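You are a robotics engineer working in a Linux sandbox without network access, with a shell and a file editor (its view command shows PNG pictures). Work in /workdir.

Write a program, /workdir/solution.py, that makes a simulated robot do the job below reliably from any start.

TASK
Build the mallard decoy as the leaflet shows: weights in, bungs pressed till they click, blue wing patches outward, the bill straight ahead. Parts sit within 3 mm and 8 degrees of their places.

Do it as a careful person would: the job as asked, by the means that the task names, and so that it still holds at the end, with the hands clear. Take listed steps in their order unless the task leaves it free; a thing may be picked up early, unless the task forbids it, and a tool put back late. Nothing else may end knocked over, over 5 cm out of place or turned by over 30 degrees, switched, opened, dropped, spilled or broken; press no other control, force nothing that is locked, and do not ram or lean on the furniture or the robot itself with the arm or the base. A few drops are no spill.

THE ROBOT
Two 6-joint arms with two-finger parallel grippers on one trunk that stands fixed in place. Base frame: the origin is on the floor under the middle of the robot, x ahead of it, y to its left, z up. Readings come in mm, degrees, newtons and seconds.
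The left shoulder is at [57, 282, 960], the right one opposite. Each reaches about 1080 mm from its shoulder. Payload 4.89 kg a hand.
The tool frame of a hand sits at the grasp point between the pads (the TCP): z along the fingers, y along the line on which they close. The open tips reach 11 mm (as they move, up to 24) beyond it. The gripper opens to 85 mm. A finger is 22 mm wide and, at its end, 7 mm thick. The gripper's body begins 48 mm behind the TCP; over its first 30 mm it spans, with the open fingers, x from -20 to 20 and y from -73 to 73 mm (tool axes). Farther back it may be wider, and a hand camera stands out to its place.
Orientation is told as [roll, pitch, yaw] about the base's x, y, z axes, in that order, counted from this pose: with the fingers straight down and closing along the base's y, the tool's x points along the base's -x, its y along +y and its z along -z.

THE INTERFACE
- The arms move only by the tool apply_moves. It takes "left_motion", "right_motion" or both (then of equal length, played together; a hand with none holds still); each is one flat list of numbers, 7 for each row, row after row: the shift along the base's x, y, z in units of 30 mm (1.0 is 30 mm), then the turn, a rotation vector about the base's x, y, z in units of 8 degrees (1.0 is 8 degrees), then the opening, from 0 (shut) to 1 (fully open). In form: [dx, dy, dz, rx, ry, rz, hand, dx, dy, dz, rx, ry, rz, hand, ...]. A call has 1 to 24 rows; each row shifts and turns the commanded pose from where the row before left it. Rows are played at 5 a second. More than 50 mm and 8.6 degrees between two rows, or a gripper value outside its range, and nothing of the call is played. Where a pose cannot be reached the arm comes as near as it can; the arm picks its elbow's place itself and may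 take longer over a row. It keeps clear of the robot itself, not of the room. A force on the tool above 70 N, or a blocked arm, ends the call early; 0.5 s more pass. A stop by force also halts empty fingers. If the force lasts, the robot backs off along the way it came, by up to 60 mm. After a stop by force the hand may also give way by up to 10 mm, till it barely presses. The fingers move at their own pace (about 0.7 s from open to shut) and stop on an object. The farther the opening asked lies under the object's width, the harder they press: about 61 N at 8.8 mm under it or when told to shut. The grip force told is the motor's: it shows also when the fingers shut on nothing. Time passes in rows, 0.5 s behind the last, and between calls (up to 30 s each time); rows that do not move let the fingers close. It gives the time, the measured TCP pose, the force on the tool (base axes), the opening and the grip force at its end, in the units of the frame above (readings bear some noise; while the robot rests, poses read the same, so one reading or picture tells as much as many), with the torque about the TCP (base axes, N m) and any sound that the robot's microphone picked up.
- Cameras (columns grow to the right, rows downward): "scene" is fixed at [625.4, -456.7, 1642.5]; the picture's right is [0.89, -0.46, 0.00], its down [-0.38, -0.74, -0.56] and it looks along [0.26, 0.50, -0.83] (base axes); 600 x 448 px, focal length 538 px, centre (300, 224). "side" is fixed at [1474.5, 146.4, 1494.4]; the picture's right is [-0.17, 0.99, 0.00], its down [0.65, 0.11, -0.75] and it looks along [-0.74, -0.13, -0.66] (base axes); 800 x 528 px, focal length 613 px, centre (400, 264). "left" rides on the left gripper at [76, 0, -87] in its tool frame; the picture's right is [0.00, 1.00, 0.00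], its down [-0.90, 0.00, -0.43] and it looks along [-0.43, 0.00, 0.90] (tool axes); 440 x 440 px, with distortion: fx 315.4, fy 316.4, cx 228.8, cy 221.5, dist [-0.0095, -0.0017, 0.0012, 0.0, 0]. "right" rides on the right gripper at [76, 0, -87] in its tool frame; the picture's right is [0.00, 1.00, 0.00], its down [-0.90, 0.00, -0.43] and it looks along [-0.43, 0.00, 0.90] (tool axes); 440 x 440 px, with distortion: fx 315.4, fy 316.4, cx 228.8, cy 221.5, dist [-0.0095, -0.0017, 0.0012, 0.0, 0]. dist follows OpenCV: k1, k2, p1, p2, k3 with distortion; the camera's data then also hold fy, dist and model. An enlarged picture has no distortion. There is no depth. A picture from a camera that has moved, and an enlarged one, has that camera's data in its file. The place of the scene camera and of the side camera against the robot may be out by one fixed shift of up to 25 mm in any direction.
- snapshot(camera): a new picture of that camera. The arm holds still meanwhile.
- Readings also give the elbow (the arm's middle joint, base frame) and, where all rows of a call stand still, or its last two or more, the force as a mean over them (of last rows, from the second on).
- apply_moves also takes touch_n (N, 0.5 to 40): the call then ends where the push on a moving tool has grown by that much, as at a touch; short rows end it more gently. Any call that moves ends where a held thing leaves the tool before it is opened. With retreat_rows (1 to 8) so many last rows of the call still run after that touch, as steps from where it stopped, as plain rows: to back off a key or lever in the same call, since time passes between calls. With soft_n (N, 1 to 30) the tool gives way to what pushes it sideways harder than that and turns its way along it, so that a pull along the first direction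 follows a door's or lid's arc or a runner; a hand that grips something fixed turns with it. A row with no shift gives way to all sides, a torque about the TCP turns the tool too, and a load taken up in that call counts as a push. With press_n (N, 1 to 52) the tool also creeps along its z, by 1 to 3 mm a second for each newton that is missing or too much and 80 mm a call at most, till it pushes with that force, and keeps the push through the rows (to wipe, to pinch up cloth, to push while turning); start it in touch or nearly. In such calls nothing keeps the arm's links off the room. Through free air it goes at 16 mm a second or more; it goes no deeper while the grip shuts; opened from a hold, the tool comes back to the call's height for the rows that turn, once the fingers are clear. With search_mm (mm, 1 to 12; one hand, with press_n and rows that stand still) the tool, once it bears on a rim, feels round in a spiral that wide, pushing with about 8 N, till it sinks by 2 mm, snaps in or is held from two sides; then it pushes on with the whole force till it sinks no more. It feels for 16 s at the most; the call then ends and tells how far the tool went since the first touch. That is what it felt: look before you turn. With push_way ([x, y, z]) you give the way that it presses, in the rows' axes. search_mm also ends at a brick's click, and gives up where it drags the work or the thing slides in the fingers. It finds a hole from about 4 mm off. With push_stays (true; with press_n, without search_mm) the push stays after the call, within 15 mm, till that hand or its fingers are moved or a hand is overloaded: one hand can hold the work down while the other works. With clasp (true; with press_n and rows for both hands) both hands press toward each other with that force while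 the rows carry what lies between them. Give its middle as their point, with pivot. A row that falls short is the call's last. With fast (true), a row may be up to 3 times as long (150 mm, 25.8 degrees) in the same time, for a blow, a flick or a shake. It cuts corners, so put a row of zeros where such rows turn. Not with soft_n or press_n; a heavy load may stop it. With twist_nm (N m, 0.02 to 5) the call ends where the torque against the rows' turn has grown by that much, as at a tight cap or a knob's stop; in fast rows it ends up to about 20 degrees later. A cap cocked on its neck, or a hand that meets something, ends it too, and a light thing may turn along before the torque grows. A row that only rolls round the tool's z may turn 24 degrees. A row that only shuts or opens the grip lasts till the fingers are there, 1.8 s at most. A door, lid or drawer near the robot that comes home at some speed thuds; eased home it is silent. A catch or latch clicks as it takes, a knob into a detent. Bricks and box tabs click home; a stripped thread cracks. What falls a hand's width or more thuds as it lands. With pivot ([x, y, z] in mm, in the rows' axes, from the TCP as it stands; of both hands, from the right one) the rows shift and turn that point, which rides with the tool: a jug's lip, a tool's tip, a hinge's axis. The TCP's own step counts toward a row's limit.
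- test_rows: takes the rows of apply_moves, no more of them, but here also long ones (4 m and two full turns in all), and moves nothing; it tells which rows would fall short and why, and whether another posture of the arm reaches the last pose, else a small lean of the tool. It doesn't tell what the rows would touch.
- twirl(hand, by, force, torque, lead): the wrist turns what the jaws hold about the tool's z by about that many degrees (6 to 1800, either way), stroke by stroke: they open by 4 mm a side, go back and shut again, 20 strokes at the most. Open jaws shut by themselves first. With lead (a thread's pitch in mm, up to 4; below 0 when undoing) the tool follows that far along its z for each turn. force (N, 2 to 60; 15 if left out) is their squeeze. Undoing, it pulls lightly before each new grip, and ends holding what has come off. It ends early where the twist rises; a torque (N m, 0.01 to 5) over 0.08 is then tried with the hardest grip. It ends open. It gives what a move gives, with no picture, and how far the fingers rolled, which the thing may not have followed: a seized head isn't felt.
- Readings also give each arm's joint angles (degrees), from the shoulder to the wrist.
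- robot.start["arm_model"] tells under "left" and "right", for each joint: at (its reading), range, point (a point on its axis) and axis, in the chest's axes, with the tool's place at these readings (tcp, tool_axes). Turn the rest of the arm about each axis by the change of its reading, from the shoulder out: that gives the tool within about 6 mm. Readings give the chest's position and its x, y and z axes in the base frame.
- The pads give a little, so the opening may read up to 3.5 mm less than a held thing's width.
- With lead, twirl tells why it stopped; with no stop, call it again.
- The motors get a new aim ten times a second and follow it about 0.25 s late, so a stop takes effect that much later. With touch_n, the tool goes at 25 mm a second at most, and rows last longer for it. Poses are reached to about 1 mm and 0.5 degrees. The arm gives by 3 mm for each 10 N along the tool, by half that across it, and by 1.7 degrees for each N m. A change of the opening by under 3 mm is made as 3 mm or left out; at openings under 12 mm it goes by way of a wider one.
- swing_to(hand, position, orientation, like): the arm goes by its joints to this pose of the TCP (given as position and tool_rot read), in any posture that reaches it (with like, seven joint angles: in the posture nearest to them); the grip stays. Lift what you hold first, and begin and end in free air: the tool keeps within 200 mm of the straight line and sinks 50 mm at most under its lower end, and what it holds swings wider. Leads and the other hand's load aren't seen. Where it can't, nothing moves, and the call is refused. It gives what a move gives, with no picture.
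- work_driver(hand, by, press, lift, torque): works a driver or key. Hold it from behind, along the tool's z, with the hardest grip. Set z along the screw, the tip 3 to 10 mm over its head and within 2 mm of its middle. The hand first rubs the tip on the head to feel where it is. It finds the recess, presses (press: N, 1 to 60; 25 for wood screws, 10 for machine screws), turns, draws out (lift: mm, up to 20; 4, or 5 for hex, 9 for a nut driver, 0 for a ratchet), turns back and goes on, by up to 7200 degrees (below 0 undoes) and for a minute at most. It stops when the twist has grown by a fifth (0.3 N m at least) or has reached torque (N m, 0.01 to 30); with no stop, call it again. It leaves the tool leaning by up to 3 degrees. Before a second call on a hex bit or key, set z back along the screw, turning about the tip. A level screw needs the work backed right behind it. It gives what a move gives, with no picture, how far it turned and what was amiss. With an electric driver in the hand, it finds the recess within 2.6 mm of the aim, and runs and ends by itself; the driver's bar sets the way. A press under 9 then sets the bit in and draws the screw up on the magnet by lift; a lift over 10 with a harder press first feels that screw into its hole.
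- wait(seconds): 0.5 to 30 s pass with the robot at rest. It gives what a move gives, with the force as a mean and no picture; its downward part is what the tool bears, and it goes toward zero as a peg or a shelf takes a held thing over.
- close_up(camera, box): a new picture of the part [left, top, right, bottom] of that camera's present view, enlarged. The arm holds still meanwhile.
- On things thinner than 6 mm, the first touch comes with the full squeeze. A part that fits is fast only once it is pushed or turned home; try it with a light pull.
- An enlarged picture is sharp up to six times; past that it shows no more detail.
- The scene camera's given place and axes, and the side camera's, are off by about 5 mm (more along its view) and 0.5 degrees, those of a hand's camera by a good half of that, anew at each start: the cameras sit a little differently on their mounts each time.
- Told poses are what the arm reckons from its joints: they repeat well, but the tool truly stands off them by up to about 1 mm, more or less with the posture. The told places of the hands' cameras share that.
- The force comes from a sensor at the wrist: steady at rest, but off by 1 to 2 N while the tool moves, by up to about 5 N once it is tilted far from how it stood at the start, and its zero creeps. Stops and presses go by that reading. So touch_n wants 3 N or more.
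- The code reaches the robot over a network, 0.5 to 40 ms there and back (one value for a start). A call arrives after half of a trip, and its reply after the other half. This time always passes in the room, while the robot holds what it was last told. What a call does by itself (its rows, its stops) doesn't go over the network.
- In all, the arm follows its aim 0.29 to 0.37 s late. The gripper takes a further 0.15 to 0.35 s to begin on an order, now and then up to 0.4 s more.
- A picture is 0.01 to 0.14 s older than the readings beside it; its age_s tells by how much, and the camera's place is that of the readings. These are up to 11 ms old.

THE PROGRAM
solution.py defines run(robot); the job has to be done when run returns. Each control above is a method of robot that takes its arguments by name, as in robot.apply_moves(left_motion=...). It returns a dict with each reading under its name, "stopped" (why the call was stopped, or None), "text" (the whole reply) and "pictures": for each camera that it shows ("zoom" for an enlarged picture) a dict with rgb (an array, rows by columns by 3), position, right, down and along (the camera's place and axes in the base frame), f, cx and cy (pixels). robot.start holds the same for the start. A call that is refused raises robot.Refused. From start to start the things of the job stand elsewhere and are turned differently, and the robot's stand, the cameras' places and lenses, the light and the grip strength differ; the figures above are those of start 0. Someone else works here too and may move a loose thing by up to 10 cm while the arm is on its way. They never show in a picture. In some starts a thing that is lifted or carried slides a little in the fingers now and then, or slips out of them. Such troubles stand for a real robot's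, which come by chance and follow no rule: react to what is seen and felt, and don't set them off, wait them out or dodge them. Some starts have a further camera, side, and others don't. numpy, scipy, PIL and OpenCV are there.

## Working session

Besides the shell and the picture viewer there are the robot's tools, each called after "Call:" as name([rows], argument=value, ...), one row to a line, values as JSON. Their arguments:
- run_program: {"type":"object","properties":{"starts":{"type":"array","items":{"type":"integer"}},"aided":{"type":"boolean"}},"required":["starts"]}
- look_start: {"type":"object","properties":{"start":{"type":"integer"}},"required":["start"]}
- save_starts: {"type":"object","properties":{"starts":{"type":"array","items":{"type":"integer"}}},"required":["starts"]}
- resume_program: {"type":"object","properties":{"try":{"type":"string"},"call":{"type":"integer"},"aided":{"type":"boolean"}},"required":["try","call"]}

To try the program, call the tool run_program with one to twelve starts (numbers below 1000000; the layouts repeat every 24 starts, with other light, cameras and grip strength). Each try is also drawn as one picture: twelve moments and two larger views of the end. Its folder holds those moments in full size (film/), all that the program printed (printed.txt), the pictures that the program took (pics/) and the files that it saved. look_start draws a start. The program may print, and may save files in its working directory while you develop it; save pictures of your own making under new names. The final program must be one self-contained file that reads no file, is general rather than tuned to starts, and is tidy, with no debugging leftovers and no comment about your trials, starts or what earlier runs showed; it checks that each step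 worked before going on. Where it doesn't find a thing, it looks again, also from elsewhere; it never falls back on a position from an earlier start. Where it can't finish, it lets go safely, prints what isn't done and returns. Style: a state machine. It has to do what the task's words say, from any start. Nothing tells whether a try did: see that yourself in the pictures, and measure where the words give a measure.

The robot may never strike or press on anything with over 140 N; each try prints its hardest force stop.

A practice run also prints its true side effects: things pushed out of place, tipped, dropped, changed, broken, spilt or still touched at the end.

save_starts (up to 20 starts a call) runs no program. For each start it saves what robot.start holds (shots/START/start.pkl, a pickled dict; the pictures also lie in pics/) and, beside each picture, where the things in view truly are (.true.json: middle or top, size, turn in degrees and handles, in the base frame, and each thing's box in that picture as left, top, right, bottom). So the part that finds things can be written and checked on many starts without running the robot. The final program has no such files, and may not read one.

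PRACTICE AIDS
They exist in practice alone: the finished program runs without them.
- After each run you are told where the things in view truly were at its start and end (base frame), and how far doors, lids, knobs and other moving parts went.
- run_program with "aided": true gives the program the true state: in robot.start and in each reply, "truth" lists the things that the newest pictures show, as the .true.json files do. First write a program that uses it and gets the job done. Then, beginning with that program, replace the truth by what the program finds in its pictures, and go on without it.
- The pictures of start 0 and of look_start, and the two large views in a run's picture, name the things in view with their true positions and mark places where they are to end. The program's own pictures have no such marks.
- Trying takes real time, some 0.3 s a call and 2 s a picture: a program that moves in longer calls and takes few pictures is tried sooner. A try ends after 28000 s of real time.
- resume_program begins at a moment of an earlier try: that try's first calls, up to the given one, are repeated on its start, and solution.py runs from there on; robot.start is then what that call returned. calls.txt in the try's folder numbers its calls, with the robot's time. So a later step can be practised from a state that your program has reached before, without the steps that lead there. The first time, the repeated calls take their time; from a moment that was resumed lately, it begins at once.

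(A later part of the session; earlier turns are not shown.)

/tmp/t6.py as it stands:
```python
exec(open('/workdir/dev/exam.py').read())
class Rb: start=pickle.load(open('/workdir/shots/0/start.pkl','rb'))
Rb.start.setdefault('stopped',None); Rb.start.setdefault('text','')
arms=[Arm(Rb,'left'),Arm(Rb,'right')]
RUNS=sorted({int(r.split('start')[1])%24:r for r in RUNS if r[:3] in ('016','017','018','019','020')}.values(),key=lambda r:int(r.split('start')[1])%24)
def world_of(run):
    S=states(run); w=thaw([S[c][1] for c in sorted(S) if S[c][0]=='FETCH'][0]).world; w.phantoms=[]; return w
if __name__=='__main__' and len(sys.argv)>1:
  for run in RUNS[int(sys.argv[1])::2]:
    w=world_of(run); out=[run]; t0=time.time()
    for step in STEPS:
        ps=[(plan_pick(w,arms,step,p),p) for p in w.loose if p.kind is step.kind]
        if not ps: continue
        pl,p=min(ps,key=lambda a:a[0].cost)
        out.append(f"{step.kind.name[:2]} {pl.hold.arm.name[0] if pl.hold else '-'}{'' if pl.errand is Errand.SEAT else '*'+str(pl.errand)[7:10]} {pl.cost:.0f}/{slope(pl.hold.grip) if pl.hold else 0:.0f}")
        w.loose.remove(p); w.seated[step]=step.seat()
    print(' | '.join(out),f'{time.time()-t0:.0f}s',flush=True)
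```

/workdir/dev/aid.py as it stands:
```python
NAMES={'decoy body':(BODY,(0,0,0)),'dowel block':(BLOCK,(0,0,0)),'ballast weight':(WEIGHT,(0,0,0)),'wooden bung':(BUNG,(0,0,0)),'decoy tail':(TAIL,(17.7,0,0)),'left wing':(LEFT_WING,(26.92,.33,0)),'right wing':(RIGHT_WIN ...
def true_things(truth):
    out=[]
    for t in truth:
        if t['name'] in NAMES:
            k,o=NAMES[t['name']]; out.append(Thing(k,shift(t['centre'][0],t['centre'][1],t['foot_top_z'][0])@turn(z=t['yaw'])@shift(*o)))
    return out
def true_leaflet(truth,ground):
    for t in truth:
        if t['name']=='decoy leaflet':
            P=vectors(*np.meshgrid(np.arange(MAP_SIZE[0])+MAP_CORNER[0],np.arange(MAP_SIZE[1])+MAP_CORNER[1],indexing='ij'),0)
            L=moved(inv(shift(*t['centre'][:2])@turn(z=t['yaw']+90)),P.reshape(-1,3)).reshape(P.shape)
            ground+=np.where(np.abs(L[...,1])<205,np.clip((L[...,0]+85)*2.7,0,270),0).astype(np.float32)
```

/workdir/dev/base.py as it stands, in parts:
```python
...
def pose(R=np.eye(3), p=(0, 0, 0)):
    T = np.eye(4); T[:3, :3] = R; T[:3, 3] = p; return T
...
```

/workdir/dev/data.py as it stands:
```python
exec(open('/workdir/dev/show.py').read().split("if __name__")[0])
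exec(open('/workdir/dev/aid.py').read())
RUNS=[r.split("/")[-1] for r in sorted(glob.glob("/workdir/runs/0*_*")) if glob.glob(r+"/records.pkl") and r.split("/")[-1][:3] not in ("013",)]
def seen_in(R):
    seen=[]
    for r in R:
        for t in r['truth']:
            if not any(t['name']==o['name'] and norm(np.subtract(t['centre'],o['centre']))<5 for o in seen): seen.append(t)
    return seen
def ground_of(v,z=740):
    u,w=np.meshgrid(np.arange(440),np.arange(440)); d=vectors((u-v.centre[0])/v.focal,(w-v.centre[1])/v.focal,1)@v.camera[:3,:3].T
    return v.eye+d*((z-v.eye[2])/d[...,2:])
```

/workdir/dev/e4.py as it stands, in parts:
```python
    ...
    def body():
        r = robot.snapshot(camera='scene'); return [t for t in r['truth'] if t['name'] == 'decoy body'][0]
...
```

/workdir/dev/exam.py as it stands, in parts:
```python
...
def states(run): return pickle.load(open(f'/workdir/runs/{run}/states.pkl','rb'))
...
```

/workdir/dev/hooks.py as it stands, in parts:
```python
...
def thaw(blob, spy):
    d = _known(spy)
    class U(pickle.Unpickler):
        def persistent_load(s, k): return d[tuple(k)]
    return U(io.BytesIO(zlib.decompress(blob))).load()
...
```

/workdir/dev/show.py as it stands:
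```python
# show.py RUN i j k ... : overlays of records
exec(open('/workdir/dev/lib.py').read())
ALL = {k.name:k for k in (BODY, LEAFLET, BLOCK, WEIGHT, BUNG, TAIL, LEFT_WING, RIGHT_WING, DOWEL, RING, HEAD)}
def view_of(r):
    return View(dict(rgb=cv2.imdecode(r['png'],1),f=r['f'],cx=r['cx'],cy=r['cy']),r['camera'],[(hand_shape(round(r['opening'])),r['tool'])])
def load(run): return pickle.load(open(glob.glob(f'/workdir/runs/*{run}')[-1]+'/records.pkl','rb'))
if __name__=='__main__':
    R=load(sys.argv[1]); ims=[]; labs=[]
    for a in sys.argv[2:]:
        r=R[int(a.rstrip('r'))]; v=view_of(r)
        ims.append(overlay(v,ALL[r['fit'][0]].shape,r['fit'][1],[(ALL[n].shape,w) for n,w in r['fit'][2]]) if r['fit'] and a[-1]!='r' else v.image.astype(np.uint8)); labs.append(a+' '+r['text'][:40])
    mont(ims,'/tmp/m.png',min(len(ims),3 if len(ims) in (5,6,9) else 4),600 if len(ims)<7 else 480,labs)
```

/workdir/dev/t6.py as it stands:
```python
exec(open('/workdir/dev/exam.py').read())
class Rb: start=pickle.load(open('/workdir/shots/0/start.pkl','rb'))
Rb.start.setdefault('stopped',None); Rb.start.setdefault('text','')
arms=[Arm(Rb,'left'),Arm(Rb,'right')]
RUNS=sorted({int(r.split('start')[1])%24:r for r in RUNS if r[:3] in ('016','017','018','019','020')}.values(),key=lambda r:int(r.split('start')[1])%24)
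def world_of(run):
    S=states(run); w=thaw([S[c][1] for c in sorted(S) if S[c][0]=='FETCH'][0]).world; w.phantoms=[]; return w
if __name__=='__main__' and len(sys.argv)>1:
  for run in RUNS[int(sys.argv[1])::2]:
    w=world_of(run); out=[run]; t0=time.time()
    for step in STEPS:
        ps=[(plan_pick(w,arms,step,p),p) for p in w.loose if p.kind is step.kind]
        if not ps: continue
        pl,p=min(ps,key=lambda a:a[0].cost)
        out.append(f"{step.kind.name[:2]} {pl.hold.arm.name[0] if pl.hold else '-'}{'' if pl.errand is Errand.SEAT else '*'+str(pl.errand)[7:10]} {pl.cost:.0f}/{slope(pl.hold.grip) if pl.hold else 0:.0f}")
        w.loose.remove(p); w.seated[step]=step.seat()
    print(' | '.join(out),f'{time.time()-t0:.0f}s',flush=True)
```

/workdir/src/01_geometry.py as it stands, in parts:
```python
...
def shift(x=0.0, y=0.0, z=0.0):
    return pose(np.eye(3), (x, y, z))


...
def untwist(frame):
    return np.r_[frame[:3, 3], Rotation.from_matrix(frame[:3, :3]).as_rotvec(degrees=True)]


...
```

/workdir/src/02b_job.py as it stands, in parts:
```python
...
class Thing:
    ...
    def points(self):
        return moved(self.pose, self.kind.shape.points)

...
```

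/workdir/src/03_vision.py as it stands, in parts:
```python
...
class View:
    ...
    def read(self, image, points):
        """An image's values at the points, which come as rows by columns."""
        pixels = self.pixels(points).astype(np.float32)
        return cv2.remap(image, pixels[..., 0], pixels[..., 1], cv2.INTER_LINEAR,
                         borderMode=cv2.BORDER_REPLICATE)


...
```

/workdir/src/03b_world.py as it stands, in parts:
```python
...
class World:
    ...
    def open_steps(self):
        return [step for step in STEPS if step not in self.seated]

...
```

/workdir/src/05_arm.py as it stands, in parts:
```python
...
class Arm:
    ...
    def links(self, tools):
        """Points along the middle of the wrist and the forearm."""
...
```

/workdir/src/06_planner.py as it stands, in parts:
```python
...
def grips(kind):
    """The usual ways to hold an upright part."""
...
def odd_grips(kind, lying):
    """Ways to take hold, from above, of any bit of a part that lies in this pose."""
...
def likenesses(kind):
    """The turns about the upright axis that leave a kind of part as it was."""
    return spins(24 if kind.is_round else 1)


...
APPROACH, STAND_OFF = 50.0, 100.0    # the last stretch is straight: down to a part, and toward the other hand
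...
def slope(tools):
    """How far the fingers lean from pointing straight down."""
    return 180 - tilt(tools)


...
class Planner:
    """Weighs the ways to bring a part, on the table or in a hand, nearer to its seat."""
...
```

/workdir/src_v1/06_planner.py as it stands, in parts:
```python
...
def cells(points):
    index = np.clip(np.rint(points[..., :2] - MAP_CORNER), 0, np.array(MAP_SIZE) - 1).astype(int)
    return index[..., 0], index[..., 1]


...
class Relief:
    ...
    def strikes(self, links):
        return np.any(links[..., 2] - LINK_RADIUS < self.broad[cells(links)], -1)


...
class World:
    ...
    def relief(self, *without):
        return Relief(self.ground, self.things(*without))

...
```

```bash
cd /workdir; cat dev/exam.py dev/hooks.py; cat /tmp/n.py; tail -80 runs/021_start51/log.txt | cut -c1-220
```

```text
# the EXAMINE cases of earlier runs
exec(open('/workdir/dev/data.py').read())
import io, zlib
def _known():
    d = {('k', k.name): k for k in ALL.values()}; d.update({('s', i): s for i, s in enumerate(STEPS)}); d[('r', 0)] = None
    d.update({('c', c.__name__): c for c in (Arm, World, Thing, Plan, Hold, Errand, Builder, State)})
    return d
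def thaw(blob):
    d=_known()
    class U(pickle.Unpickler):
        def persistent_load(s,k): return d[tuple(k)]
    return U(io.BytesIO(zlib.decompress(blob))).load()
def states(run): return pickle.load(open(f'/workdir/runs/{run}/states.pkl','rb'))
def cases(runs):
    for run in runs:
        S=states(run); R=load(run); calls=sorted(S)
        for c,n in zip(calls,calls[1:]+[10**9]):
            if S[c][0]!='EXAMINE': continue
            rec=[r for r in R if c<r['call']<=n and r['text'].startswith('examine')]
            if not rec: continue
            b=thaw(S[c][1]); part=b.part
            tr=[t for t in seen_in(rec) if t['name'] in NAMES and NAMES[t['name']][0] is part.kind]
            t=min(tr,key=lambda t:norm(part.middle()-t['centre'])) if tr else None
            yield run,c,b,part,[view_of(r) for r in rec if 'wide' in r['text']],[view_of(r) for r in rec if 'close' in r['text']],t


# dev hooks
import pickle, time, traceback
np.set_printoptions(precision=2, suppress=True, linewidth=200)
RECORDS, LAST = [], {'truth': [], 'calls': 0, 'time': 0, 'all': {}}
LOG = []
def say(text): LOG.append(text)
def brief():
    open('log.txt', 'w').write('\n'.join(LOG) + '\n')
    out, last = '', None
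    for l in LOG:
        w = l.split()
        if l.startswith('=='):
            if w[1] == 'FETCH' and w[2] != last: out += f' |{w[2]}:'; last = w[2]
            if w[1] != 'PLAN': out += ' ' + w[1]
        elif 'left the tool' in l: out += ' <slip>'
        elif 'INJECT' in l: out += ' <inject>'
        elif 'thud' in l: out += ' <thud>'
        elif '!!' in l: out += ' <' + l[18:90] + '>'
        elif 'astray' in l: out += ' <astray>'
    print(out.replace('FETCH GRASP CARRY ALIGN SEAT CHECK', 'ok').replace('FETCH GRASP CARRY', 'pick').replace('ALIGN SEAT CHECK', 'put'))
class Spy:
    def __init__(s, robot): s.r = robot; s.start = robot.start; s.Refused = robot.Refused
    def __getattr__(s, name):
        def call(**k):
            r = getattr(s.r, name)(**k); LAST['calls'] += 1; LAST['time'] = r.get('time_s', LAST['time'])
            if r.get('pictures'): LAST['truth'] = r.get('truth') or []; LAST['picture'] = list(r['pictures'].values())[0]
            if r.get('stopped') and 'as much as was asked' not in r['stopped']: say('      !! stopped: ' + r['stopped'])
            for line in r['text'].split('\n'):
                if any(w in line.lower() for w in ('sound', 'click', 'thud', 'heard')): say('      ~~ ' + line[:300])
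            return r
        return call
def note(text, builder=None, view=None, fit=None):
    if builder: STATES.__setitem__(LAST['calls'], (text.split()[1], freeze(builder)))
    if builder: text += f"   [call {LAST['calls']} t {LAST['time']} cpu {time.process_time():.0f}]"
    if view is not None:
        p = LAST['picture']
        RECORDS.append(dict(text=text, call=LAST['calls'], png=cv2.imencode('.png', p['rgb'])[1], f=p['f'], cx=p['cx'], cy=p['cy'], camera=view.camera, tool=view.in_the_way[0][1],
            opening=[a.opening for a in LAST['builder'].arms if np.allclose(a.pose, view.in_the_way[0][1], atol=30)][0], truth=LAST['truth'],
            fit=fit and (fit[0].name, fit[1], [([k.name for k in ALL if k.shape is s][0], w) for s, w in (fit[2] if len(fit) > 2 else [])])))
        text = f"#{len(RECORDS) - 1} " + text
    say(text if builder else '    ' + text)
ALL = (BODY, LEAFLET, BLOCK, WEIGHT, BUNG, TAIL, LEFT_WING, RIGHT_WING, DOWEL, RING, HEAD)
def compare(b, *parts):
    seen = []
    for r in RECORDS[-8:][::-1]:
        for t in r['truth']:
            if not any(t['name'] == o['name'] and norm(np.subtract(t['centre'], o['centre'])) < 5 for o in seen): seen.append(t)
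    out = []
    for p in parts or b.world.things():
        c = [t for t in seen if t['name'] in NAMES and NAMES[t['name']][0] is p.kind]
        if c:
            t = min(c, key=lambda t: norm(p.middle() - t['centre'])); out.append(f"{p.kind.name} d{norm(p.middle() - t['centre']):.0f} t{t['tilt']}/{tilt(p.pose):.0f}")
    if out: say('    TRUTH ' + ' | '.join(out))
import io, zlib, base64
STATES = {}
def _known(spy):
    d = {('k', k.name): k for k in ALL}; d.update({('s', i): s for i, s in enumerate(STEPS)}); d[('r', 0)] = spy
    d.update({('c', c.__name__): c for c in (Arm, World, Thing, Plan, Hold, Errand, Builder, State)})
    return d
def freeze(b):
    ids = {id(v): k for k, v in _known(b.robot).items()}; f = io.BytesIO()
    class P(pickle.Pickler):
        def persistent_id(s, o): return ids.get(id(o))
        def reducer_override(s, o):
            if type(o) in (State, Errand): return getattr, (type(o), o.name)
            if type(o) is dict or isinstance(o, type): return NotImplemented
            return NotImplemented
    for a in b.arms: a.reply = {k: v for k, v in a.reply.items() if k != 'pictures'}; a.lens = dict(a.lens, rgb=np.zeros((440, 440, 3), np.uint8))
    P(f).dump(b); return zlib.compress(f.getvalue(), 1)
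def thaw(blob, spy):
    d = _known(spy)
    class U(pickle.Unpickler):
        def persistent_load(s, k): return d[tuple(k)]
    return U(io.BytesIO(zlib.decompress(blob))).load()
RESUME = None
def experiment(b): return None
def run(robot):
    spy = Spy(robot)
    try:
        if RESUME:
            b = thaw(base64.b64decode(RESUME[2]), spy); LAST['builder'] = b; LAST['calls'] = RESUME[0]; b.visits.clear()
            state = experiment(b) or State[RESUME[1]]
            b.run(state)
        else:
            b = LAST['builder'] = Builder(spy); b.run()
    except Exception: print(traceback.format_exc())
    finally: brief(); pickle.dump(RECORDS, open('records.pkl', 'wb')); pickle.dump(STATES, open('states.pkl', 'wb'))
exec(open('/tmp/t6.py').read())
for run,call in (('020_start51',170),('020_start57',328),('020_start60',509)):
    b=thaw(states(run)[call][1]); w=b.world; step=w.open_steps()[0]
    part=[p for p in w.loose if p.kind is step.kind][0]; t0=time.time()
    pl=plan_drag(w,b.arms,part); print(run,pl.errand,pl.hold and (pl.hold.arm.name,pl.start[:3,3],pl.goal[:3,3]-pl.start[:3,3],slope(pl.hold.grip)),time.time()-t0)
b=thaw(states('020_start51')[170][1]); w=b.world; part=[p for p in w.loose if p.kind is BUNG][0]
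r=w.relief(part); print(r.room(764)[cells(part.middle())])
im=np.clip((r.tight-740)*3,0,255).astype(np.uint8); im[cells(part.points())]=255
cv2.imwrite('/tmp/m.png',cv2.resize(im[380:640,680:920][::-1,::-1],None,fx=3,fy=3))
w.loose=[p for p in w.loose if p.kind is not HEAD]; pl=plan_drag(w,b.arms,part); print(run,pl.errand,pl.hold and (pl.hold.arm.name,pl.start[:3,3],pl.goal[:3,3]-pl.start[:3,3],slope(pl.hold.grip)))
    TRUTH bung d3 t180/166
== PLAN bung   [call 356 t 901.3 cpu 152]
== EXAMINE bung   [call 356 t 901.3 cpu 152]
    look around [np.float64(20.6), np.float64(14.1)]
    #78 examine wide
    #79 examine close
    #80 examine wide
    #81 examine close
    #82 examine wide
    #83 examine close
    examined: q 0.78 moved 2 0.86 n 665 at [980.01 -40.16 749.04] tilt 180 of 45
    TRUTH bung d1 t180/180
== PLAN bung   [call 366 t 920.6 cpu 167]
== DRAG bung   [call 366 t 920.6 cpu 168]
    drag from [975.7 -45.6 785.2] by [  0. -40.   0.] force [-0.1 -0.2  1.9]
    dragged to [976.5 -86.4 772.3] force [ 0.  -0.2  0.7]
== PLAN bung   [call 371 t 948.6 cpu 168]
== EXAMINE bung   [call 371 t 948.6 cpu 168]
    look around [np.float64(17.9), np.float64(8.7)]
    #84 examine wide
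    #85 examine close
    #86 examine wide
    #87 examine close
    #88 examine wide
    #89 examine close
    examined: q 0.86 moved 44 0.06 n 671 at [987.06 -81.22 753.58] tilt 179 of 1
    TRUTH bung d2 t180/169
== PLAN bung   [call 381 t 962.1 cpu 172]
== EXAMINE bung   [call 381 t 962.1 cpu 172]
    look around [np.float64(20.6), np.float64(11.1)]
    #90 examine wide
    #91 examine close
    #92 examine wide
    #93 examine close
    #94 examine wide
    #95 examine close
    examined: q 0.87 moved 1 0.79 n 690 at [981.95 -36.2  749.08] tilt 179 of 45
    TRUTH bung d1 t180/179
== PLAN bung   [call 391 t 980.5 cpu 187]
== DRAG bung   [call 391 t 980.5 cpu 188]
    drag from [976.4 -41.4 784.9] by [  0. -40.   0.] force [0.4 0.  2.2]
    dragged to [976.5 -82.  773.9] force [-0.3 -0.2  1.2]
== PLAN bung   [call 396 t 1012.3 cpu 189]
== EXAMINE bung   [call 396 t 1012.3 cpu 189]
    look around [np.float64(17.2), np.float64(8.8)]
    #96 examine wide
    #97 examine close
    #98 examine wide
    #99 examine close
    #100 examine wide
    #101 examine close
    examined: q 0.90 moved 41 0.07 n 692 at [987.98 -77.34 752.22] tilt 178 of 1
    TRUTH bung d3 t180/81
== PLAN bung   [call 406 t 1025.4 cpu 192]
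== EXAMINE bung   [call 406 t 1025.4 cpu 192]
    look around [np.float64(20.7), np.float64(11.2)]
    #102 examine wide
    #103 examine close
    #104 examine wide
    #105 examine close
    #106 examine wide
    #107 examine close
    examined: q 0.88 moved 1 0.73 n 687 at [982.63 -34.97 748.98] tilt 179 of 45
== PLAN bung   [call 416 t 1043.1 cpu 208]
== DRAG bung   [call 416 t 1043.1 cpu 209]
    drag from [977.7 -43.1 785. ] by [  0. -40.   0.] force [-0.2  0.   2.3]
    dragged to [978.1 -83.8 768.7] force [1.3 1.4 3.3]
== PLAN bung   [call 421 t 1073.9 cpu 209]
== EXAMINE bung   [call 421 t 1073.9 cpu 209]
    look around [np.float64(17.2), np.float64(8.4)]
    #108 examine wide
    #109 examine close
    #110 examine wide
    #111 examine close
    #112 examine wide
    #113 examine close
    examined: q 0.86 moved 40 0.09 n 681 at [989.01 -74.67 751.05] tilt 169 of 1
    TRUTH bung d3 t180/169
== PLAN bung   [call 430 t 1087.1 cpu 213]
== GIVE_UP bung   [call 430 t 1087.1 cpu 213]
```

```bash
cd /workdir; cat src/01* src/02b* src/03b* src/05*
```

```text
"""Builds the mallard decoy.

A state machine takes the parts in the leaflet's order.  Things are found by their colours and
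measured by fitting their outlines to the pictures of the hand cameras.  Every grasp is chosen so
that the arm reaches both the part and its seat without touching anything else.

Lengths are in mm, angles in degrees, forces in N; poses are 4 x 4 matrices.
"""
from collections import Counter
from contextlib import suppress
from dataclasses import dataclass
from enum import Enum, auto
from functools import lru_cache
from itertools import product

import cv2
import numpy as np
from numpy.linalg import inv, norm
from numpy.polynomial.polynomial import polyval
from scipy.interpolate import CubicSpline
from scipy.spatial import ConvexHull
from scipy.spatial.transform import Rotation


# ---------------------------------------------------------------------------------- poses

def pose(rotation, position=(0, 0, 0)):
    result = np.eye(4)
    result[:3, :3], result[:3, 3] = rotation, position
    return result


def shift(x=0.0, y=0.0, z=0.0):
    return pose(np.eye(3), (x, y, z))


def turn(x=0.0, y=0.0, z=0.0):
    """Turns about x, then about y, then about z."""
    return pose(Rotation.from_euler("xyz", (x, y, z), degrees=True).as_matrix())


def twist(values):
    """The pose for a shift and a rotation vector."""
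    return pose(Rotation.from_rotvec(values[3:], degrees=True).as_matrix(), values[:3])


def untwist(frame):
    return np.r_[frame[:3, 3], Rotation.from_matrix(frame[:3, :3]).as_rotvec(degrees=True)]


def moved(frame, points):
    """Points in a frame, or in each of a stack of frames, as seen from outside."""
    offset = frame[:3, 3] if frame.ndim == 2 else frame[..., None, :3, 3]
    return np.asarray(points, float) @ np.swapaxes(frame[..., :3, :3], -1, -2) + offset


def mean_pose(frames):
    frames = np.array(frames)
    return pose(Rotation.from_matrix(frames[:, :3, :3]).mean().as_matrix(), frames[:, :3, 3].mean(0))


def apart(a, b):
    """The distance and the angle between two poses."""
    step = untwist(inv(a) @ b)
    return norm(step[:3]), norm(step[3:])


def heading(frame):
    return np.degrees(np.arctan2(frame[1, 0], frame[0, 0]))


def tilt(frame):
    return np.degrees(np.arccos(np.clip(frame[..., 2, 2], -1, 1)))


def spins(count):
    return np.array([turn(z=angle) for angle in np.arange(count) * 360 / count])


def unit(vectors):
    return vectors / (norm(vectors, axis=-1, keepdims=True) + 1e-12)


def vectors(x, y, z):
    return np.stack(np.broadcast_arrays(x, y, z), -1).astype(float)


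UP, FINGERS_DOWN = np.array([0.0, 0.0, 1.0]), turn(y=180)


# ---------------------------------------------------------------------------------- the job

@dataclass(eq=False)
class Kind:
    """A kind of thing and, for a part, how it is held."""
    name: str
    shape: Shape
    is_round: bool = False
    width: float = 0.0          # between the pads
    pinch: tuple = (0, 0, 0)    # the point between the pads
    floor: float = 0.0          # the fingers stay above this height
    skew: float = 0.0           # the pads close along y turned by this angle
    shallower: tuple = (0,)     # where room is short, the fingers may stay higher by so much
    is_reversible: bool = False


BODY = Kind("body", body_shape())
LEAFLET = Kind("leaflet", leaflet_shape())
BLOCK = Kind("dowel block", block_shape())
WEIGHT = Kind("weight", weight_shape(), True, 17.6, (0, 0, 25), 17, is_reversible=True)
BUNG = Kind("bung", bung_shape(), True, 24, (0, 0, 14.5), 10.5)
TAIL = Kind("tail", tail_shape(), False, 50, (-2.5, 0, 7.5), 2)
LEFT_WING = Kind("left wing", wing_shape(1), False, 41.2, (-4, 0, 8.8), 2, 1.3)
RIGHT_WING = Kind("right wing", wing_shape(-1), False, 41.2, (-4, 0, 8.8), 2, -1.3)
DOWEL = Kind("dowel", dowel_shape(), True, 12, (0, 0, 42), 32, is_reversible=True)
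RING = Kind("ring", ring_shape(), True, 41, (0, 0, 5.5), 1.8, is_reversible=True)
HEAD = Kind("head", head_shape(), False, 44.4, (8.5, 0, 35), 22, 0, (0, 4, 8))


def end_over_end(kind):
    return shift(*2 * kind.shape.middle) @ turn(y=180)


@dataclass(eq=False)
class Step:
    """A part and its seat on the body; the heights are those of the part's underside."""
    kind: Kind
    place: tuple
    meets: float        # here it meets the rim or the peg
    let_go: float       # here the fingers let go of it
    home: float         # here it ends
    tight: bool = False
    clicks: bool = False
    on_dowel: bool = False

    def seat(self, height=None):
        return shift(*self.place, self.home if height is None else height)

    def is_met(self, where):
        """Tells whether a part with this pose on the body sits as it should."""
        off = inv(self.seat()) @ where
        middle = self.kind.shape.middle
        angle = tilt(off) if self.kind.is_round else norm(untwist(off)[3:])
        return norm(moved(off, middle) - middle) < 2.4 and angle < 5

    def is_begun(self, where):
        """Tells whether a part with this pose on the body stands straight in the mouth of its bore."""
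        return norm(where[:2, 3] - self.place) < 2.5 and where[2, 3] < self.meets - 1 and tilt(where) < 7


STEPS = ([Step(WEIGHT, bore, DECK, DECK - 12, DECK - 41) for bore in BORES]
         + [Step(BUNG, bore, DECK, DECK - 9, DECK - 9, tight=True, clicks=True) for bore in BORES]
         + [Step(TAIL, (TAIL_X, 0), DECK + 10, DECK, DECK),
            Step(LEFT_WING, BORES[0], DECK + 10, DECK, DECK),
            Step(RIGHT_WING, BORES[1], DECK + 10, DECK, DECK),
            Step(DOWEL, (NECK_X, 0), DECK, DECK - 22, DECK - 22, tight=True),
            Step(RING, (NECK_X, 0), DECK + 28, DECK, DECK, on_dowel=True),
            Step(HEAD, (NECK_X, 0), DECK + 28, DECK + 9, DECK + 9, on_dowel=True)])
DOWEL_STEP = next(step for step in STEPS if step.kind is DOWEL)


@lru_cache(maxsize=None)
def assembly(steps):
    """The body's shape with the parts of these steps in their seats."""
    solids, lines = list(BODY.shape.solids), list(BODY.shape.lines)
    for step in steps:
        solids += [moved(step.seat(), solid) for solid in step.kind.shape.solids]
        lines += [moved(step.seat(), line) for line in step.kind.shape.lines]
    return Shape(solids, lines, slack=0.3, spacing=20)


@dataclass(eq=False)
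class Thing:
    kind: Kind
    pose: np.ndarray
    is_sure: bool = True    # else it has to be examined before it is taken

    def points(self):
        return moved(self.pose, self.kind.shape.points)

    def middle(self):
        return moved(self.pose, self.kind.shape.middle)


# ---------------------------------------------------------------------------------- the table

MAP_CORNER, MAP_SIZE = np.array([450.0, -800.0]), (900, 1600)    # in cells of 1 mm
NEAR_CORNER, PART_CORNER, FAR_CORNER = (612, -615), (1175, 640), (1250, 640)    # parts lie short of the far edge
BENCH_HEIGHT, RAIL_HEIGHT, RAIL_DISTANCE, LINK_RADIUS = 740.0, 290, 645, 50


def cells(points):
    index = np.clip(np.rint(points[..., :2] - MAP_CORNER), 0, np.array(MAP_SIZE) - 1).astype(int)
    return index[..., 0], index[..., 1]


def disc(radius):
    return cv2.getStructuringElement(cv2.MORPH_ELLIPSE, (2 * radius + 1,) * 2)


class Relief:
    """How high things stand over each spot of the table, widened by more and more."""

    def __init__(self, table, things):
        heights = np.full(MAP_SIZE, table, np.float32)
        heights[:, np.abs(np.arange(MAP_SIZE[1]) + MAP_CORNER[1]) > RAIL_DISTANCE] += RAIL_HEIGHT
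        for thing in things:
            points = thing.points()
            np.maximum.at(heights, cells(points), points[:, 2].astype(np.float32))
        self.tight = cv2.morphologyEx(cv2.dilate(heights, disc(2)), cv2.MORPH_CLOSE, disc(2))
        self.roomy = cv2.dilate(heights, disc(7))
        self.broad = cv2.dilate(self.roomy, np.ones((2 * LINK_RADIUS - 19,) * 2, np.uint8))

    def crowding(self, tools, points):
        """A cost for hands that stand close to something; infinite for those that touch it."""
        behind = points[:, 2].max() - points[:, 2]
        costs = [np.zeros(0)]
        for first in range(0, len(tools), 100):
            spread = moved(tools[first:first + 100], points)
            at, heights = cells(spread), spread[..., 2] - 1.2
            room = (heights - self.tight[at] - 0.01 * behind).min(1)
            spare = (heights - self.roomy[at] - 0.07 * behind).min(1)
            costs.append(np.where(room > 0, np.clip(-spare / 3, 0, 3), np.inf))
        return np.concatenate(costs)

    def room(self, height):
        """For each spot, how far off the nearest thing is that stands higher than this."""
        return cv2.distanceTransform((self.tight < height).astype(np.uint8), cv2.DIST_L2, 3)

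    def strikes(self, links):
        return np.any(links[..., 2] - LINK_RADIUS < self.broad[cells(links)], -1)


class World:
    """What is known of the table."""

    def __init__(self):
        self.table, self.levels = BENCH_HEIGHT, []
        self.body = None
        self.fixtures = []    # what has to stay where it is
        self.loose = []
        self.phantoms = []    # what was taken for a part and, from close by, was none
        self.missed = []      # tool poses at which a grasp has failed
        self.seated = {}      # for each step that is done, its part's pose on the body

    def level(self, height):
        """Takes in one more measure of the table's height."""
        self.levels.append(height)
        rise = np.median(self.levels) - self.table
        self.table += rise
        for thing in self.fixtures + self.loose:
            thing.pose = shift(z=rise) @ thing.pose

    def on_body(self, frame):
        return inv(self.body.pose) @ frame

    def seat(self, step, height):
        """The pose for a step's part at this height; it follows the dowel, which may lean a little."""
        place = moved(self.seated[DOWEL_STEP], (0, 0, 48))[:2] if step.on_dowel else step.place
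        return self.body.pose @ shift(*place, height)

    def open_steps(self):
        return [step for step in STEPS if step not in self.seated]

    def landmarks(self, *without):
        """The shape of the body with the parts that sit fast in it, and the things that may hide it."""
        fast = tuple(step for step in self.seated if step.tight)
        return assembly(fast), self.blockers(self.body, *fast, *without)

    def things(self, *without):
        """All things but the named ones; a seated part is named by its step."""
        fitted = [Thing(step.kind, self.body.pose @ where) for step, where in self.seated.items() if step not in without]
        return [thing for thing in [self.body] + self.fixtures + self.loose if thing and thing not in without] + fitted

    def blockers(self, *without):
        return [(thing.kind.shape, thing.pose) for thing in self.things(*without)]

    def relief(self, *without):
        return Relief(self.table, self.things(*without))

    def ceiling(self):
        """Above this height the hand and its load pass over the decoy and the parts."""
        tops = [thing.points()[:, 2].max() for thing in self.things(*self.fixtures)]
        return max([self.table + 75] + tops) + 25


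# ---------------------------------------------------------------------------------- the arms

SHOULDER = np.array([60.0, 420.0, 960.0])
SIDESTEP, UPPER_ARM, FOREARM, WRIST, HAND = 134.0, 425.0, 392.0, 100.0, 242.0
STRETCH = 809.0
JOINT_RANGE = np.array([(-165, -85, 5, -55, 15, -170), (165, 105, 155, 262, 165, 170)])
FULLY_OPEN = 85.0
DOWN = [0, 0, -1]


class Mishap(Exception):
    """A part has slipped out of the fingers, or an arm did not get where it was sent."""


class Arm:
    """One arm: its kinematics, its last readings and its camera."""

    def __init__(self, robot, name):
        self.robot, self.name, self.side = robot, name, 1 if name == "left" else -1
        self.shoulder = SHOULDER * (1, self.side, 1)
        self.lens = robot.start["pictures"][name]
        self.told_mount = self.mount = NOMINAL_MOUNT
        self.parking = shift(450, 450 * self.side, 1080) @ FINGERS_DOWN
        self.load = None    # the part in the fingers, posed in the tool frame
        self.clicks = 0
        self.unloaded = 0.0    # the upward force that was read before the last touch
        self.read(robot.start)
        self.order = min(self.opening, FULLY_OPEN)

    def read(self, reply):
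        self.reply = reply  # dev
        self.stopped = reply["stopped"]
        self.clicks += any(line.startswith("heard") and ("snap" in line or "click" in line)
                           for line in reply["text"].splitlines())
        self.pose = shift(*reply[f"{self.name}_position"]) @ turn(*reply[f"{self.name}_tool_rot"]) @ FINGERS_DOWN
        self.opening = reply[f"{self.name}_grip_width"]
        self.force = np.array(reply[f"{self.name}_ft_force"])
        if self.load and (self.opening < 4 or "left the tool" in (self.stopped or "")):
            self.load = None
            raise Mishap

    def wrist(self, tools):
        """For tool poses: the wrist's middle, the shoulder's swing and the wrist's two cross axes."""
        middle = tools[..., :3, 3] - HAND * tools[..., :3, 2]
        x, y, _ = np.moveaxis(middle - self.shoulder, -1, 0)
        swing = np.arctan2(y, x) + self.side * np.arcsin(SIDESTEP / np.maximum(np.hypot(x, y), SIDESTEP))
        aside = vectors(-np.sin(swing), np.cos(swing), 0)
        return middle, swing, aside, unit(np.cross(tools[..., :3, 2], aside))

    def joints(self, tools):
        """The six joint angles for tool poses, and how far the two long links have to stretch."""
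        x, y, z, _ = np.moveaxis(tools[..., :3, :], -1, 0)
        middle, swing, aside, link = self.wrist(tools)
        ahead, end = np.cross(aside, UP), middle - WRIST * link - self.shoulder
        out, high = np.sum(end * ahead, -1), end[..., 2]
        stretch = np.hypot(out, high)
        bend = (stretch ** 2 - UPPER_ARM ** 2 - FOREARM ** 2) / (2 * UPPER_ARM * FOREARM)
        elbow = np.arccos(np.clip(bend, -1, 1))
        lift = np.arctan2(out, high) - np.arctan2(FOREARM * np.sin(elbow), UPPER_ARM + FOREARM * np.cos(elbow))
        nod = lift + elbow + np.pi / 2 - np.arctan2(np.sum(link * ahead, -1), link[..., 2])
        lean = np.pi / 2 + self.side * np.arcsin(np.clip(np.sum(z * aside, -1), -1, 1))
        roll = -self.side * np.arctan2(np.sum(y * link, -1), -np.sum(x * link, -1))
        return np.degrees(np.stack([-self.side * swing, lift, elbow, nod, lean, roll], -1)), stretch

    def links(self, tools):
        """Points along the middle of the wrist and the forearm."""
        middle, _, aside, link = self.wrist(tools)
        corner = middle - WRIST * link
        end = corner + self.side * SIDESTEP * aside
        back = unit(self.shoulder - end)
        return np.stack([middle, (middle + corner) / 2, corner, (corner + end) / 2, end]
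                        + [end + back * length for length in (60, 120, 180)], -2)

    def tool_at(self, joints):
        swing, lift, elbow, nod, lean, roll = joints
        return (shift(*self.shoulder) @ turn(z=-self.side * swing) @ shift(y=-self.side * SIDESTEP)
                @ turn(y=lift) @ shift(z=UPPER_ARM) @ turn(y=elbow) @ shift(z=FOREARM)
                @ turn(y=-nod) @ shift(x=WRIST) @ turn(x=self.side * (lean - 90)) @ FINGERS_DOWN
                @ turn(z=-self.side * roll) @ shift(z=HAND))

    def strain(self, tools):
        """A cost that grows toward the limits of the arm and is infinite beyond them."""
        joints, stretch = self.joints(tools)
        inside = np.all((joints > JOINT_RANGE[0]) & (joints < JOINT_RANGE[1]), -1) & (stretch < STRETCH)
        cost = (np.maximum(stretch - STRETCH + 30, 0) / 22) ** 2 + (np.maximum(np.abs(joints[..., 5]) - 150, 0) / 15) ** 2
        return np.where(inside, cost, np.inf)

    def on_raster(self, goal):
        """The arm goes by whole millimetres and half degrees; this is the nearest such goal."""
        way = np.rint(goal[:3, 3] - self.pose[:3, 3])
        spin = twist(np.r_[0, 0, 0, np.rint(2 * untwist(goal @ inv(self.pose))[3:]) / 2])
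        return pose((spin @ self.pose)[:3, :3], self.pose[:3, 3] + way)

    def move(self, *poses, opening=None, rest=1, pace=40.0, **guard):
        """Moves on straight lines through the poses; tells whether it got to the end."""
        self.order = self.order if opening is None else float(np.clip(opening, 0, FULLY_OPEN))
        steps, last = [], self.pose
        for goal in map(self.on_raster, poses):
            step = np.r_[goal[:3, 3] - last[:3, 3], untwist(goal @ inv(last))[3:]]
            count = int(max(norm(step[:3]) / pace, norm(step[3:]) / 8)) + 1
            steps += [step / count / (30, 30, 30, 8, 8, 8)] * count
            last = goal
        rows = [[*step, self.order / FULLY_OPEN] for step in steps + [np.zeros(6)] * rest]
        for first in range(0, len(rows), 24):
            motion = np.ravel(rows[first:first + 24]).tolist()
            self.read(self.robot.apply_moves(**{f"{self.name}_motion": motion}, **guard))
            if self.stopped:
                return False
        return True

    def lower(self, depth, force=6):
        """Goes gently down; tells whether it touched something."""
        self.unloaded = self.force[2]
        return not self.move(shift(z=-depth) @ self.pose, pace=3, touch_n=force, rest=0)

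    def press(self, forces, depth=np.inf):
        """Pushes down with one force after the other, giving way to the sides, till the tool is that
        deep or has followed up a click; then eases off."""
        clicks, floor = self.clicks, self.pose[2, 3] - depth
        for force in forces:
            clicked = self.clicks > clicks
            self.move(rest=6, press_n=force, push_way=DOWN, soft_n=1.5)
            note(f"press {force}: F {self.force} z {self.pose[2, 3]:.1f} above floor {self.pose[2, 3] - floor:.1f} {self.stopped}")  # dev
            if clicked or self.stopped or self.pose[2, 3] < floor:
                break
        self.ease()

    def feel_for_hole(self):
        self.move(rest=4, press_n=12, push_way=DOWN, search_mm=3)
        note(f"search: F {self.force} {self.stopped} {[l for l in self.reply['text'].splitlines() if not l.startswith(('left', 'right', 'chest', 'time'))]}")  # dev
        self.ease()

    def ease(self):
        self.move(rest=8, press_n=float(np.clip(self.unloaded + 3, 1, 10)), push_way=DOWN, soft_n=1.5)

    def picture(self, box):
        reply = self.robot.close_up(camera=self.name, box=[int(round(edge)) for edge in box])
        picture = reply["pictures"]["zoom"]
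        axes = np.transpose([picture["right"], picture["down"], picture["along"]])
        return picture, pose(Rotation.from_matrix(axes).as_matrix(), picture["position"])

    def box_around(self, points):
        """The square of the camera's picture that holds the points."""
        lens, size = self.lens, len(self.lens["rgb"])
        local = moved(inv(self.pose @ self.mount), points)
        pixels = local[:, :2] / np.maximum(local[:, 2:], 1) * lens["f"] + (lens["cx"], lens["cy"])
        low, high = np.clip(pixels.min(0), 0, size), np.clip(pixels.max(0), 0, size)
        half = np.clip((high - low).max() / 2, size / 10, size / 2)
        middle = np.clip((low + high) / 2, half, size - half)
        return [*(middle - half), *(middle + half)]

    def look(self, points=None, margin=8.0):
        """A view of the points, enlarged as far as they allow, or of all that the camera sees."""
        size = len(self.lens["rgb"])
        box = [0, 0, size, size]
        if points is not None:
            box = self.box_around(np.concatenate([points + step for step in margin * np.r_[np.eye(3), -np.eye(3)]]))
        picture, told = self.picture(box)
        self.pose = mean_pose([self.pose, told @ inv(self.told_mount)])
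        return View(picture, self.pose @ self.mount, [(hand_shape(round(self.opening)), self.pose)])

    def foresee(self, tool):
        """A view that tells what the camera would have in sight with the tool in this pose."""
        in_the_way = [(hand_shape(round(self.opening)), tool), (self.load.kind.shape, tool @ self.load.pose)]
        return View(self.lens, tool @ self.mount, in_the_way)

    def carried(self):
        return Thing(self.load.kind, self.pose @ self.load.pose)

    def points(self, opening=0):
        """The hand and its load, or the empty hand opened at least so far, in the tool frame."""
        if self.load:
            return np.r_[hand_points(self.opening), self.load.points()]
        return hand_points(max(self.opening, self.order, opening))

    def calibrate(self):
        """Finds how the camera truly sits on the gripper, from the finger pads in its pictures."""
        pictures, mounts = [], []
        for opening, sides in ((10, [0]), (42, [-1, 1]), (FULLY_OPEN, [-1, 1])):
            self.move(opening=opening, rest=3)
            for side in sides:
                middle = np.array([0, side * (self.opening / 2 + 3), finger_tip(self.opening) - 14])
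                picture, told = self.picture(self.box_around(moved(self.pose, middle + 28 * np.r_[np.eye(3), -np.eye(3)])))
                pictures.append((picture, pads_shape(self.opening)))
                mounts.append(inv(self.pose) @ told)
        self.told_mount = mean_pose(mounts)
        sights = [(View(picture, self.told_mount), pads) for picture, pads in pictures]
        guesses = [shift(*self.told_mount[:3, 2] * depth) for depth in (0, -7, 7, -14, 14)]
        fit = max((fit_outline(sights, guess, (3, 3, 3, 0.15, 0.15, 0.15), self.told_mount) for guess in guesses),
                  key=lambda fit: fit.support)
        self.mount = inv(fit.pose) @ self.told_mount if fit.support > 0.6 else self.told_mount
        note(f"calibrated {fit.support:.2f} {untwist(inv(self.told_mount) @ self.mount)}")  # dev
        return fit.support > 0.8
```

```bash
cd /workdir; cat /tmp/t6.py; grep -n -A3 "DRAG\|TRUTH" runs/021_start51/log.txt | cut -c1-160 | head -90
```

```text
exec(open('/workdir/dev/exam.py').read())
class Rb: start=pickle.load(open('/workdir/shots/0/start.pkl','rb'))
Rb.start.setdefault('stopped',None); Rb.start.setdefault('text','')
arms=[Arm(Rb,'left'),Arm(Rb,'right')]
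RUNS=sorted({int(r.split('start')[1])%24:r for r in RUNS if r[:3] in ('016','017','018','019','020')}.values(),key=lambda r:int(r.split('start')[1])%24)
def world_of(run):
    S=states(run); w=thaw([S[c][1] for c in sorted(S) if S[c][0]=='FETCH'][0]).world; w.phantoms=[]; return w
if __name__=='__main__' and len(sys.argv)>1:
  for run in RUNS[int(sys.argv[1])::2]:
    w=world_of(run); out=[run]; t0=time.time()
    for step in STEPS:
        ps=[(plan_pick(w,arms,step,p),p) for p in w.loose if p.kind is step.kind]
        if not ps: continue
        pl,p=min(ps,key=lambda a:a[0].cost)
        out.append(f"{step.kind.name[:2]} {pl.hold.arm.name[0] if pl.hold else '-'}{'' if pl.errand is Errand.SEAT else '*'+str(pl.errand)[7:10]} {pl.cost:.0f}/{slope(pl.hold.grip) if pl.hold else 0:.0f}")
        w.loose.remove(p); w.seated[step]=step.seat()
    print(' | '.join(out),f'{time.time()-t0:.0f}s',flush=True)
2:== DRAG bung   [call 170 t 0 cpu 4]
3-    drag from [954.9   4.7 791. ] by [ 15.31 -36.96   0.  ] force [-0.2 -0.2  2.1]
4-    dragged to [970.6 -31.4 778.7] force [ 0.1 -0.8  0.5]
5-== PLAN bung   [call 178 t 419.6 cpu 4]
--
15:    TRUTH bung d1 t0/0
16-== PLAN bung   [call 188 t 434.3 cpu 19]
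17-== SURVEY bung   [call 188 t 434.3 cpu 22]
18-    #6 survey
--
29:    TRUTH body d1 t0/0 | dowel block d1 t0/0 | dowel d1 t0/0 | head d5 t0/0 | right wing d2 t0/0 | tail d1 t0/0 | left wing d1 t0/0 | ring d1 t0/0 | bung d1 
30-== PLAN bung   [call 207 t 492.7 cpu 28]
31-== SURVEY bung   [call 207 t 492.7 cpu 31]
32-    #14 survey
--
43:    TRUTH body d1 t0/0 | dowel block d2 t0/0 | dowel d2 t0/0 | head d5 t0/0 | right wing d2 t0/0 | tail d1 t0/0 | left wing d1 t0/0 | ring d1 t0/0 | bung d1 
44-== PLAN bung   [call 226 t 538.1 cpu 38]
45-== SURVEY bung   [call 226 t 538.1 cpu 41]
46-    #22 survey
--
63:    TRUTH body d1 t0/0 | dowel block d1 t0/0 | dowel d1 t0/0 | head d3 t0/165 | right wing d3 t0/11 | tail d0 t0/1 | left wing d1 t0/0 | ring d1 t0/0 | bung 
64-== PLAN bung   [call 245 t 585.1 cpu 55]
65-== EXAMINE bung   [call 245 t 585.1 cpu 55]
66-    look around [np.float64(22.8), np.float64(20.7)]
--
74:    TRUTH bung d1 t0/0
75-== PLAN bung   [call 258 t 625.5 cpu 75]
76:== DRAG bung   [call 258 t 625.5 cpu 77]
77-    drag from [960.3 -13.  785.2] by [ 15.31 -36.96   0.  ] force [ 0.6 -0.3  2. ]
78-    dragged to [976.2 -48.9 774.3] force [-0.2  0.   1.1]
79-== PLAN bung   [call 263 t 661.5 cpu 77]
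--
89:    TRUTH bung d1 t70/70
90-== PLAN bung   [call 273 t 676.1 cpu 91]
91:== DRAG bung   [call 273 t 676.1 cpu 93]
92-    drag from [964.5 -31.3 790.2] by [ 15.31 -36.96   0.  ] force [0.1 0.  2.4]
93-    dragged to [979.2 -67.3 774.3] force [0.  0.  0.9]
94-== PLAN bung   [call 279 t 708.6 cpu 93]
--
104:    TRUTH bung d2 t70/154
105-== PLAN bung   [call 289 t 722.2 cpu 96]
106-== EXAMINE bung   [call 289 t 722.2 cpu 96]
107-    look around [np.float64(22.8), np.float64(14.8)]
--
115:    TRUTH bung d1 t70/70
116-== PLAN bung   [call 299 t 741.9 cpu 112]
117:== DRAG bung   [call 299 t 741.9 cpu 114]
118-    drag from [963.8 -30.7 790.2] by [ 15.31 -36.96   0.  ] force [ 0.1 -0.3  1.9]
119-    dragged to [978.7 -66.9 773.2] force [ 0.3 -0.1  0.9]
120-== PLAN bung   [call 305 t 776.5 cpu 114]
--
130:    TRUTH bung d4 t90/127
131-== PLAN bung   [call 315 t 790.0 cpu 117]
132-== EXAMINE bung   [call 315 t 790.0 cpu 117]
133-    look around [np.float64(22.0), np.float64(14.9)]
--
141:    TRUTH bung d1 t90/90
142-== PLAN bung   [call 325 t 809.5 cpu 132]
143:== DRAG bung   [call 325 t 809.5 cpu 133]
144-    drag from [965.3 -34.6 788.6] by [ 15.31 -36.96   0.  ] force [-0.4 -0.1  1.6]
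145-    dragged to [980.4 -71.2 772.4] force [0.  0.2 0.7]
146-== PLAN bung   [call 331 t 842.5 cpu 133]
--
156:    TRUTH bung d1 t180/180
157-== PLAN bung   [call 341 t 856.0 cpu 147]
158:== DRAG bung   [call 341 t 856.0 cpu 149]
159-    drag from [971.4 -46.4 784.9] by [ 15.31 -36.96   0.  ] force [0.  0.1 2.2]
160-    dragged to [986.8 -83.1 778.2] force [-0.7  0.2  1.2]
161-== PLAN bung   [call 347 t 888.9 cpu 149]
--
171:    TRUTH bung d3 t180/166
172-== PLAN bung   [call 356 t 901.3 cpu 152]
173-== EXAMINE bung   [call 356 t 901.3 cpu 152]
174-    look around [np.float64(20.6), np.float64(14.1)]
--
182:    TRUTH bung d1 t180/180
183-== PLAN bung   [call 366 t 920.6 cpu 167]
184:== DRAG bung   [call 366 t 920.6 cpu 168]
185-    drag from [975.7 -45.6 785.2] by [  0. -40.   0.] force [-0.1 -0.2  1.9]
186-    dragged to [976.5 -86.4 772.3] force [ 0.  -0.2  0.7]
187-== PLAN bung   [call 371 t 948.6 cpu 168]
--
197:    TRUTH bung d2 t180/169
198-== PLAN bung   [call 381 t 962.1 cpu 172]
199-== EXAMINE bung   [call 381 t 962.1 cpu 172]
200-    look around [np.float64(20.6), np.float64(11.1)]
--
208:    TRUTH bung d1 t180/179
209-== PLAN bung   [call 391 t 980.5 cpu 187]
210:== DRAG bung   [call 391 t 980.5 cpu 188]
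```

```bash
cd /workdir; cat dev/data.py | head -30; cat > /tmp/p.py <<'E'
exec(open('/tmp/t6.py').read())
S=states('021_start51'); print([(c,S[c][0]) for c in sorted(S)][:30])
for c in (258,366):
    b=thaw(S[c][1]); w=b.world; step=w.open_steps()[0]
    part=[p for p in w.loose if p.kind is step.kind][0]
    print(c,untwist(part.pose),untwist(w.body.pose))
    r=w.relief()
    im=np.clip((r.tight-740)*2.5,0,255).astype(np.uint8); im=cv2.cvtColor(im,cv2.COLOR_GRAY2BGR); im[cells(part.points())]=(0,0,255)
    cv2.imwrite(f'/tmp/m{c}.png',cv2.resize(im[250:700,580:1030][::-1,::-1],None,fx=1.5,fy=1.5))
    P=Planner(w,b.arms,step,part,part.pose); print('taking',P.taking.shape,P.taking.min())
    # which test fails
    for name,ch,st in (('usual',grips(part.kind),part.pose@likenesses(part.kind)),('odd',odd_grips(part.kind,part.pose),part.pose[None])):
        tools=st[:,None]@ch.tools
        rel=w.relief(part)
        for a in b.arms:
            strain=np.isfinite(a.strain(tools)); strike=~rel.strikes(a.links(tools)); on=np.isfinite(a.strain(shift(z=APPROACH)@tools))
            print(name,a.name,tools.shape,'reach',strain.sum(),'nostrike',(strain&strike).sum(),'onward',(strain&strike&on).sum(), 'min slope reach', slope(tools[strain&on]).min() if (strain&on).any() else None)
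cv2.imwrite('/tmp/m.png',np.hstack([cv2.imread('/tmp/m258.png'),cv2.imread('/tmp/m366.png')]))
E
OMP_NUM_THREADS=1 python3 /tmp/p.py
```

```text
exec(open('/workdir/dev/show.py').read().split("if __name__")[0])
exec(open('/workdir/dev/aid.py').read())
RUNS=[r.split("/")[-1] for r in sorted(glob.glob("/workdir/runs/0*_*")) if glob.glob(r+"/records.pkl") and r.split("/")[-1][:3] not in ("013",)]
def seen_in(R):
    seen=[]
    for r in R:
        for t in r['truth']:
            if not any(t['name']==o['name'] and norm(np.subtract(t['centre'],o['centre']))<5 for o in seen): seen.append(t)
    return seen
def ground_of(v,z=740):
    u,w=np.meshgrid(np.arange(440),np.arange(440)); d=vectors((u-v.centre[0])/v.focal,(w-v.centre[1])/v.focal,1)@v.camera[:3,:3].T
    return v.eye+d*((z-v.eye[2])/d[...,2:])
[(170, 'DRAG'), (178, 'EXAMINE'), (188, 'SURVEY'), (207, 'SURVEY'), (226, 'SURVEY'), (245, 'EXAMINE'), (258, 'DRAG'), (263, 'EXAMINE'), (273, 'DRAG'), (279, 'EXAMINE'), (289, 'EXAMINE'), (299, 'DRAG'), (305, 'EXAMINE'), (315, 'EXAMINE'), (325, 'DRAG'), (331, 'EXAMINE'), (341, 'DRAG'), (347, 'EXAMINE'), (356, 'EXAMINE'), (366, 'DRAG'), (371, 'EXAMINE'), (381, 'EXAMINE'), (391, 'DRAG'), (396, 'EXAMINE'), (406, 'EXAMINE'), (416, 'DRAG'), (421, 'EXAMINE'), (430, 'GIVE_UP')]
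258 [957.4   -9.42 739.9    0.2    0.38  55.67] [870.   -16.71 739.57   0.    -0.   -90.01]
taking (2, 1, 1) inf
usual left (24, 57, 4, 4) reach 201 nostrike 201 onward 192 min slope reach 19.6166411259901
usual right (24, 57, 4, 4) reach 218 nostrike 218 onward 210 min slope reach 19.59928429277528
odd left (1, 7192, 4, 4) reach 1140 nostrike 1140 onward 1140 min slope reach 29.593844412394674
odd right (1, 7192, 4, 4) reach 1179 nostrike 1179 onward 1163 min slope reach 14.632812330677723
366 [ 979.98  -40.18  758.54 -176.64  -34.43   -0.32] [870.   -16.71 739.57   0.    -0.   -90.01]
taking (2, 1, 1) inf
usual left (24, 57, 4, 4) reach 0 nostrike 0 onward 0 min slope reach None
usual right (24, 57, 4, 4) reach 0 nostrike 0 onward 0 min slope reach None
odd left (1, 4192, 4, 4) reach 411 nostrike 409 onward 409 min slope reach 30.054393078298233
odd right (1, 4192, 4, 4) reach 693 nostrike 691 onward 691 min slope reach 30.147268575915177
```

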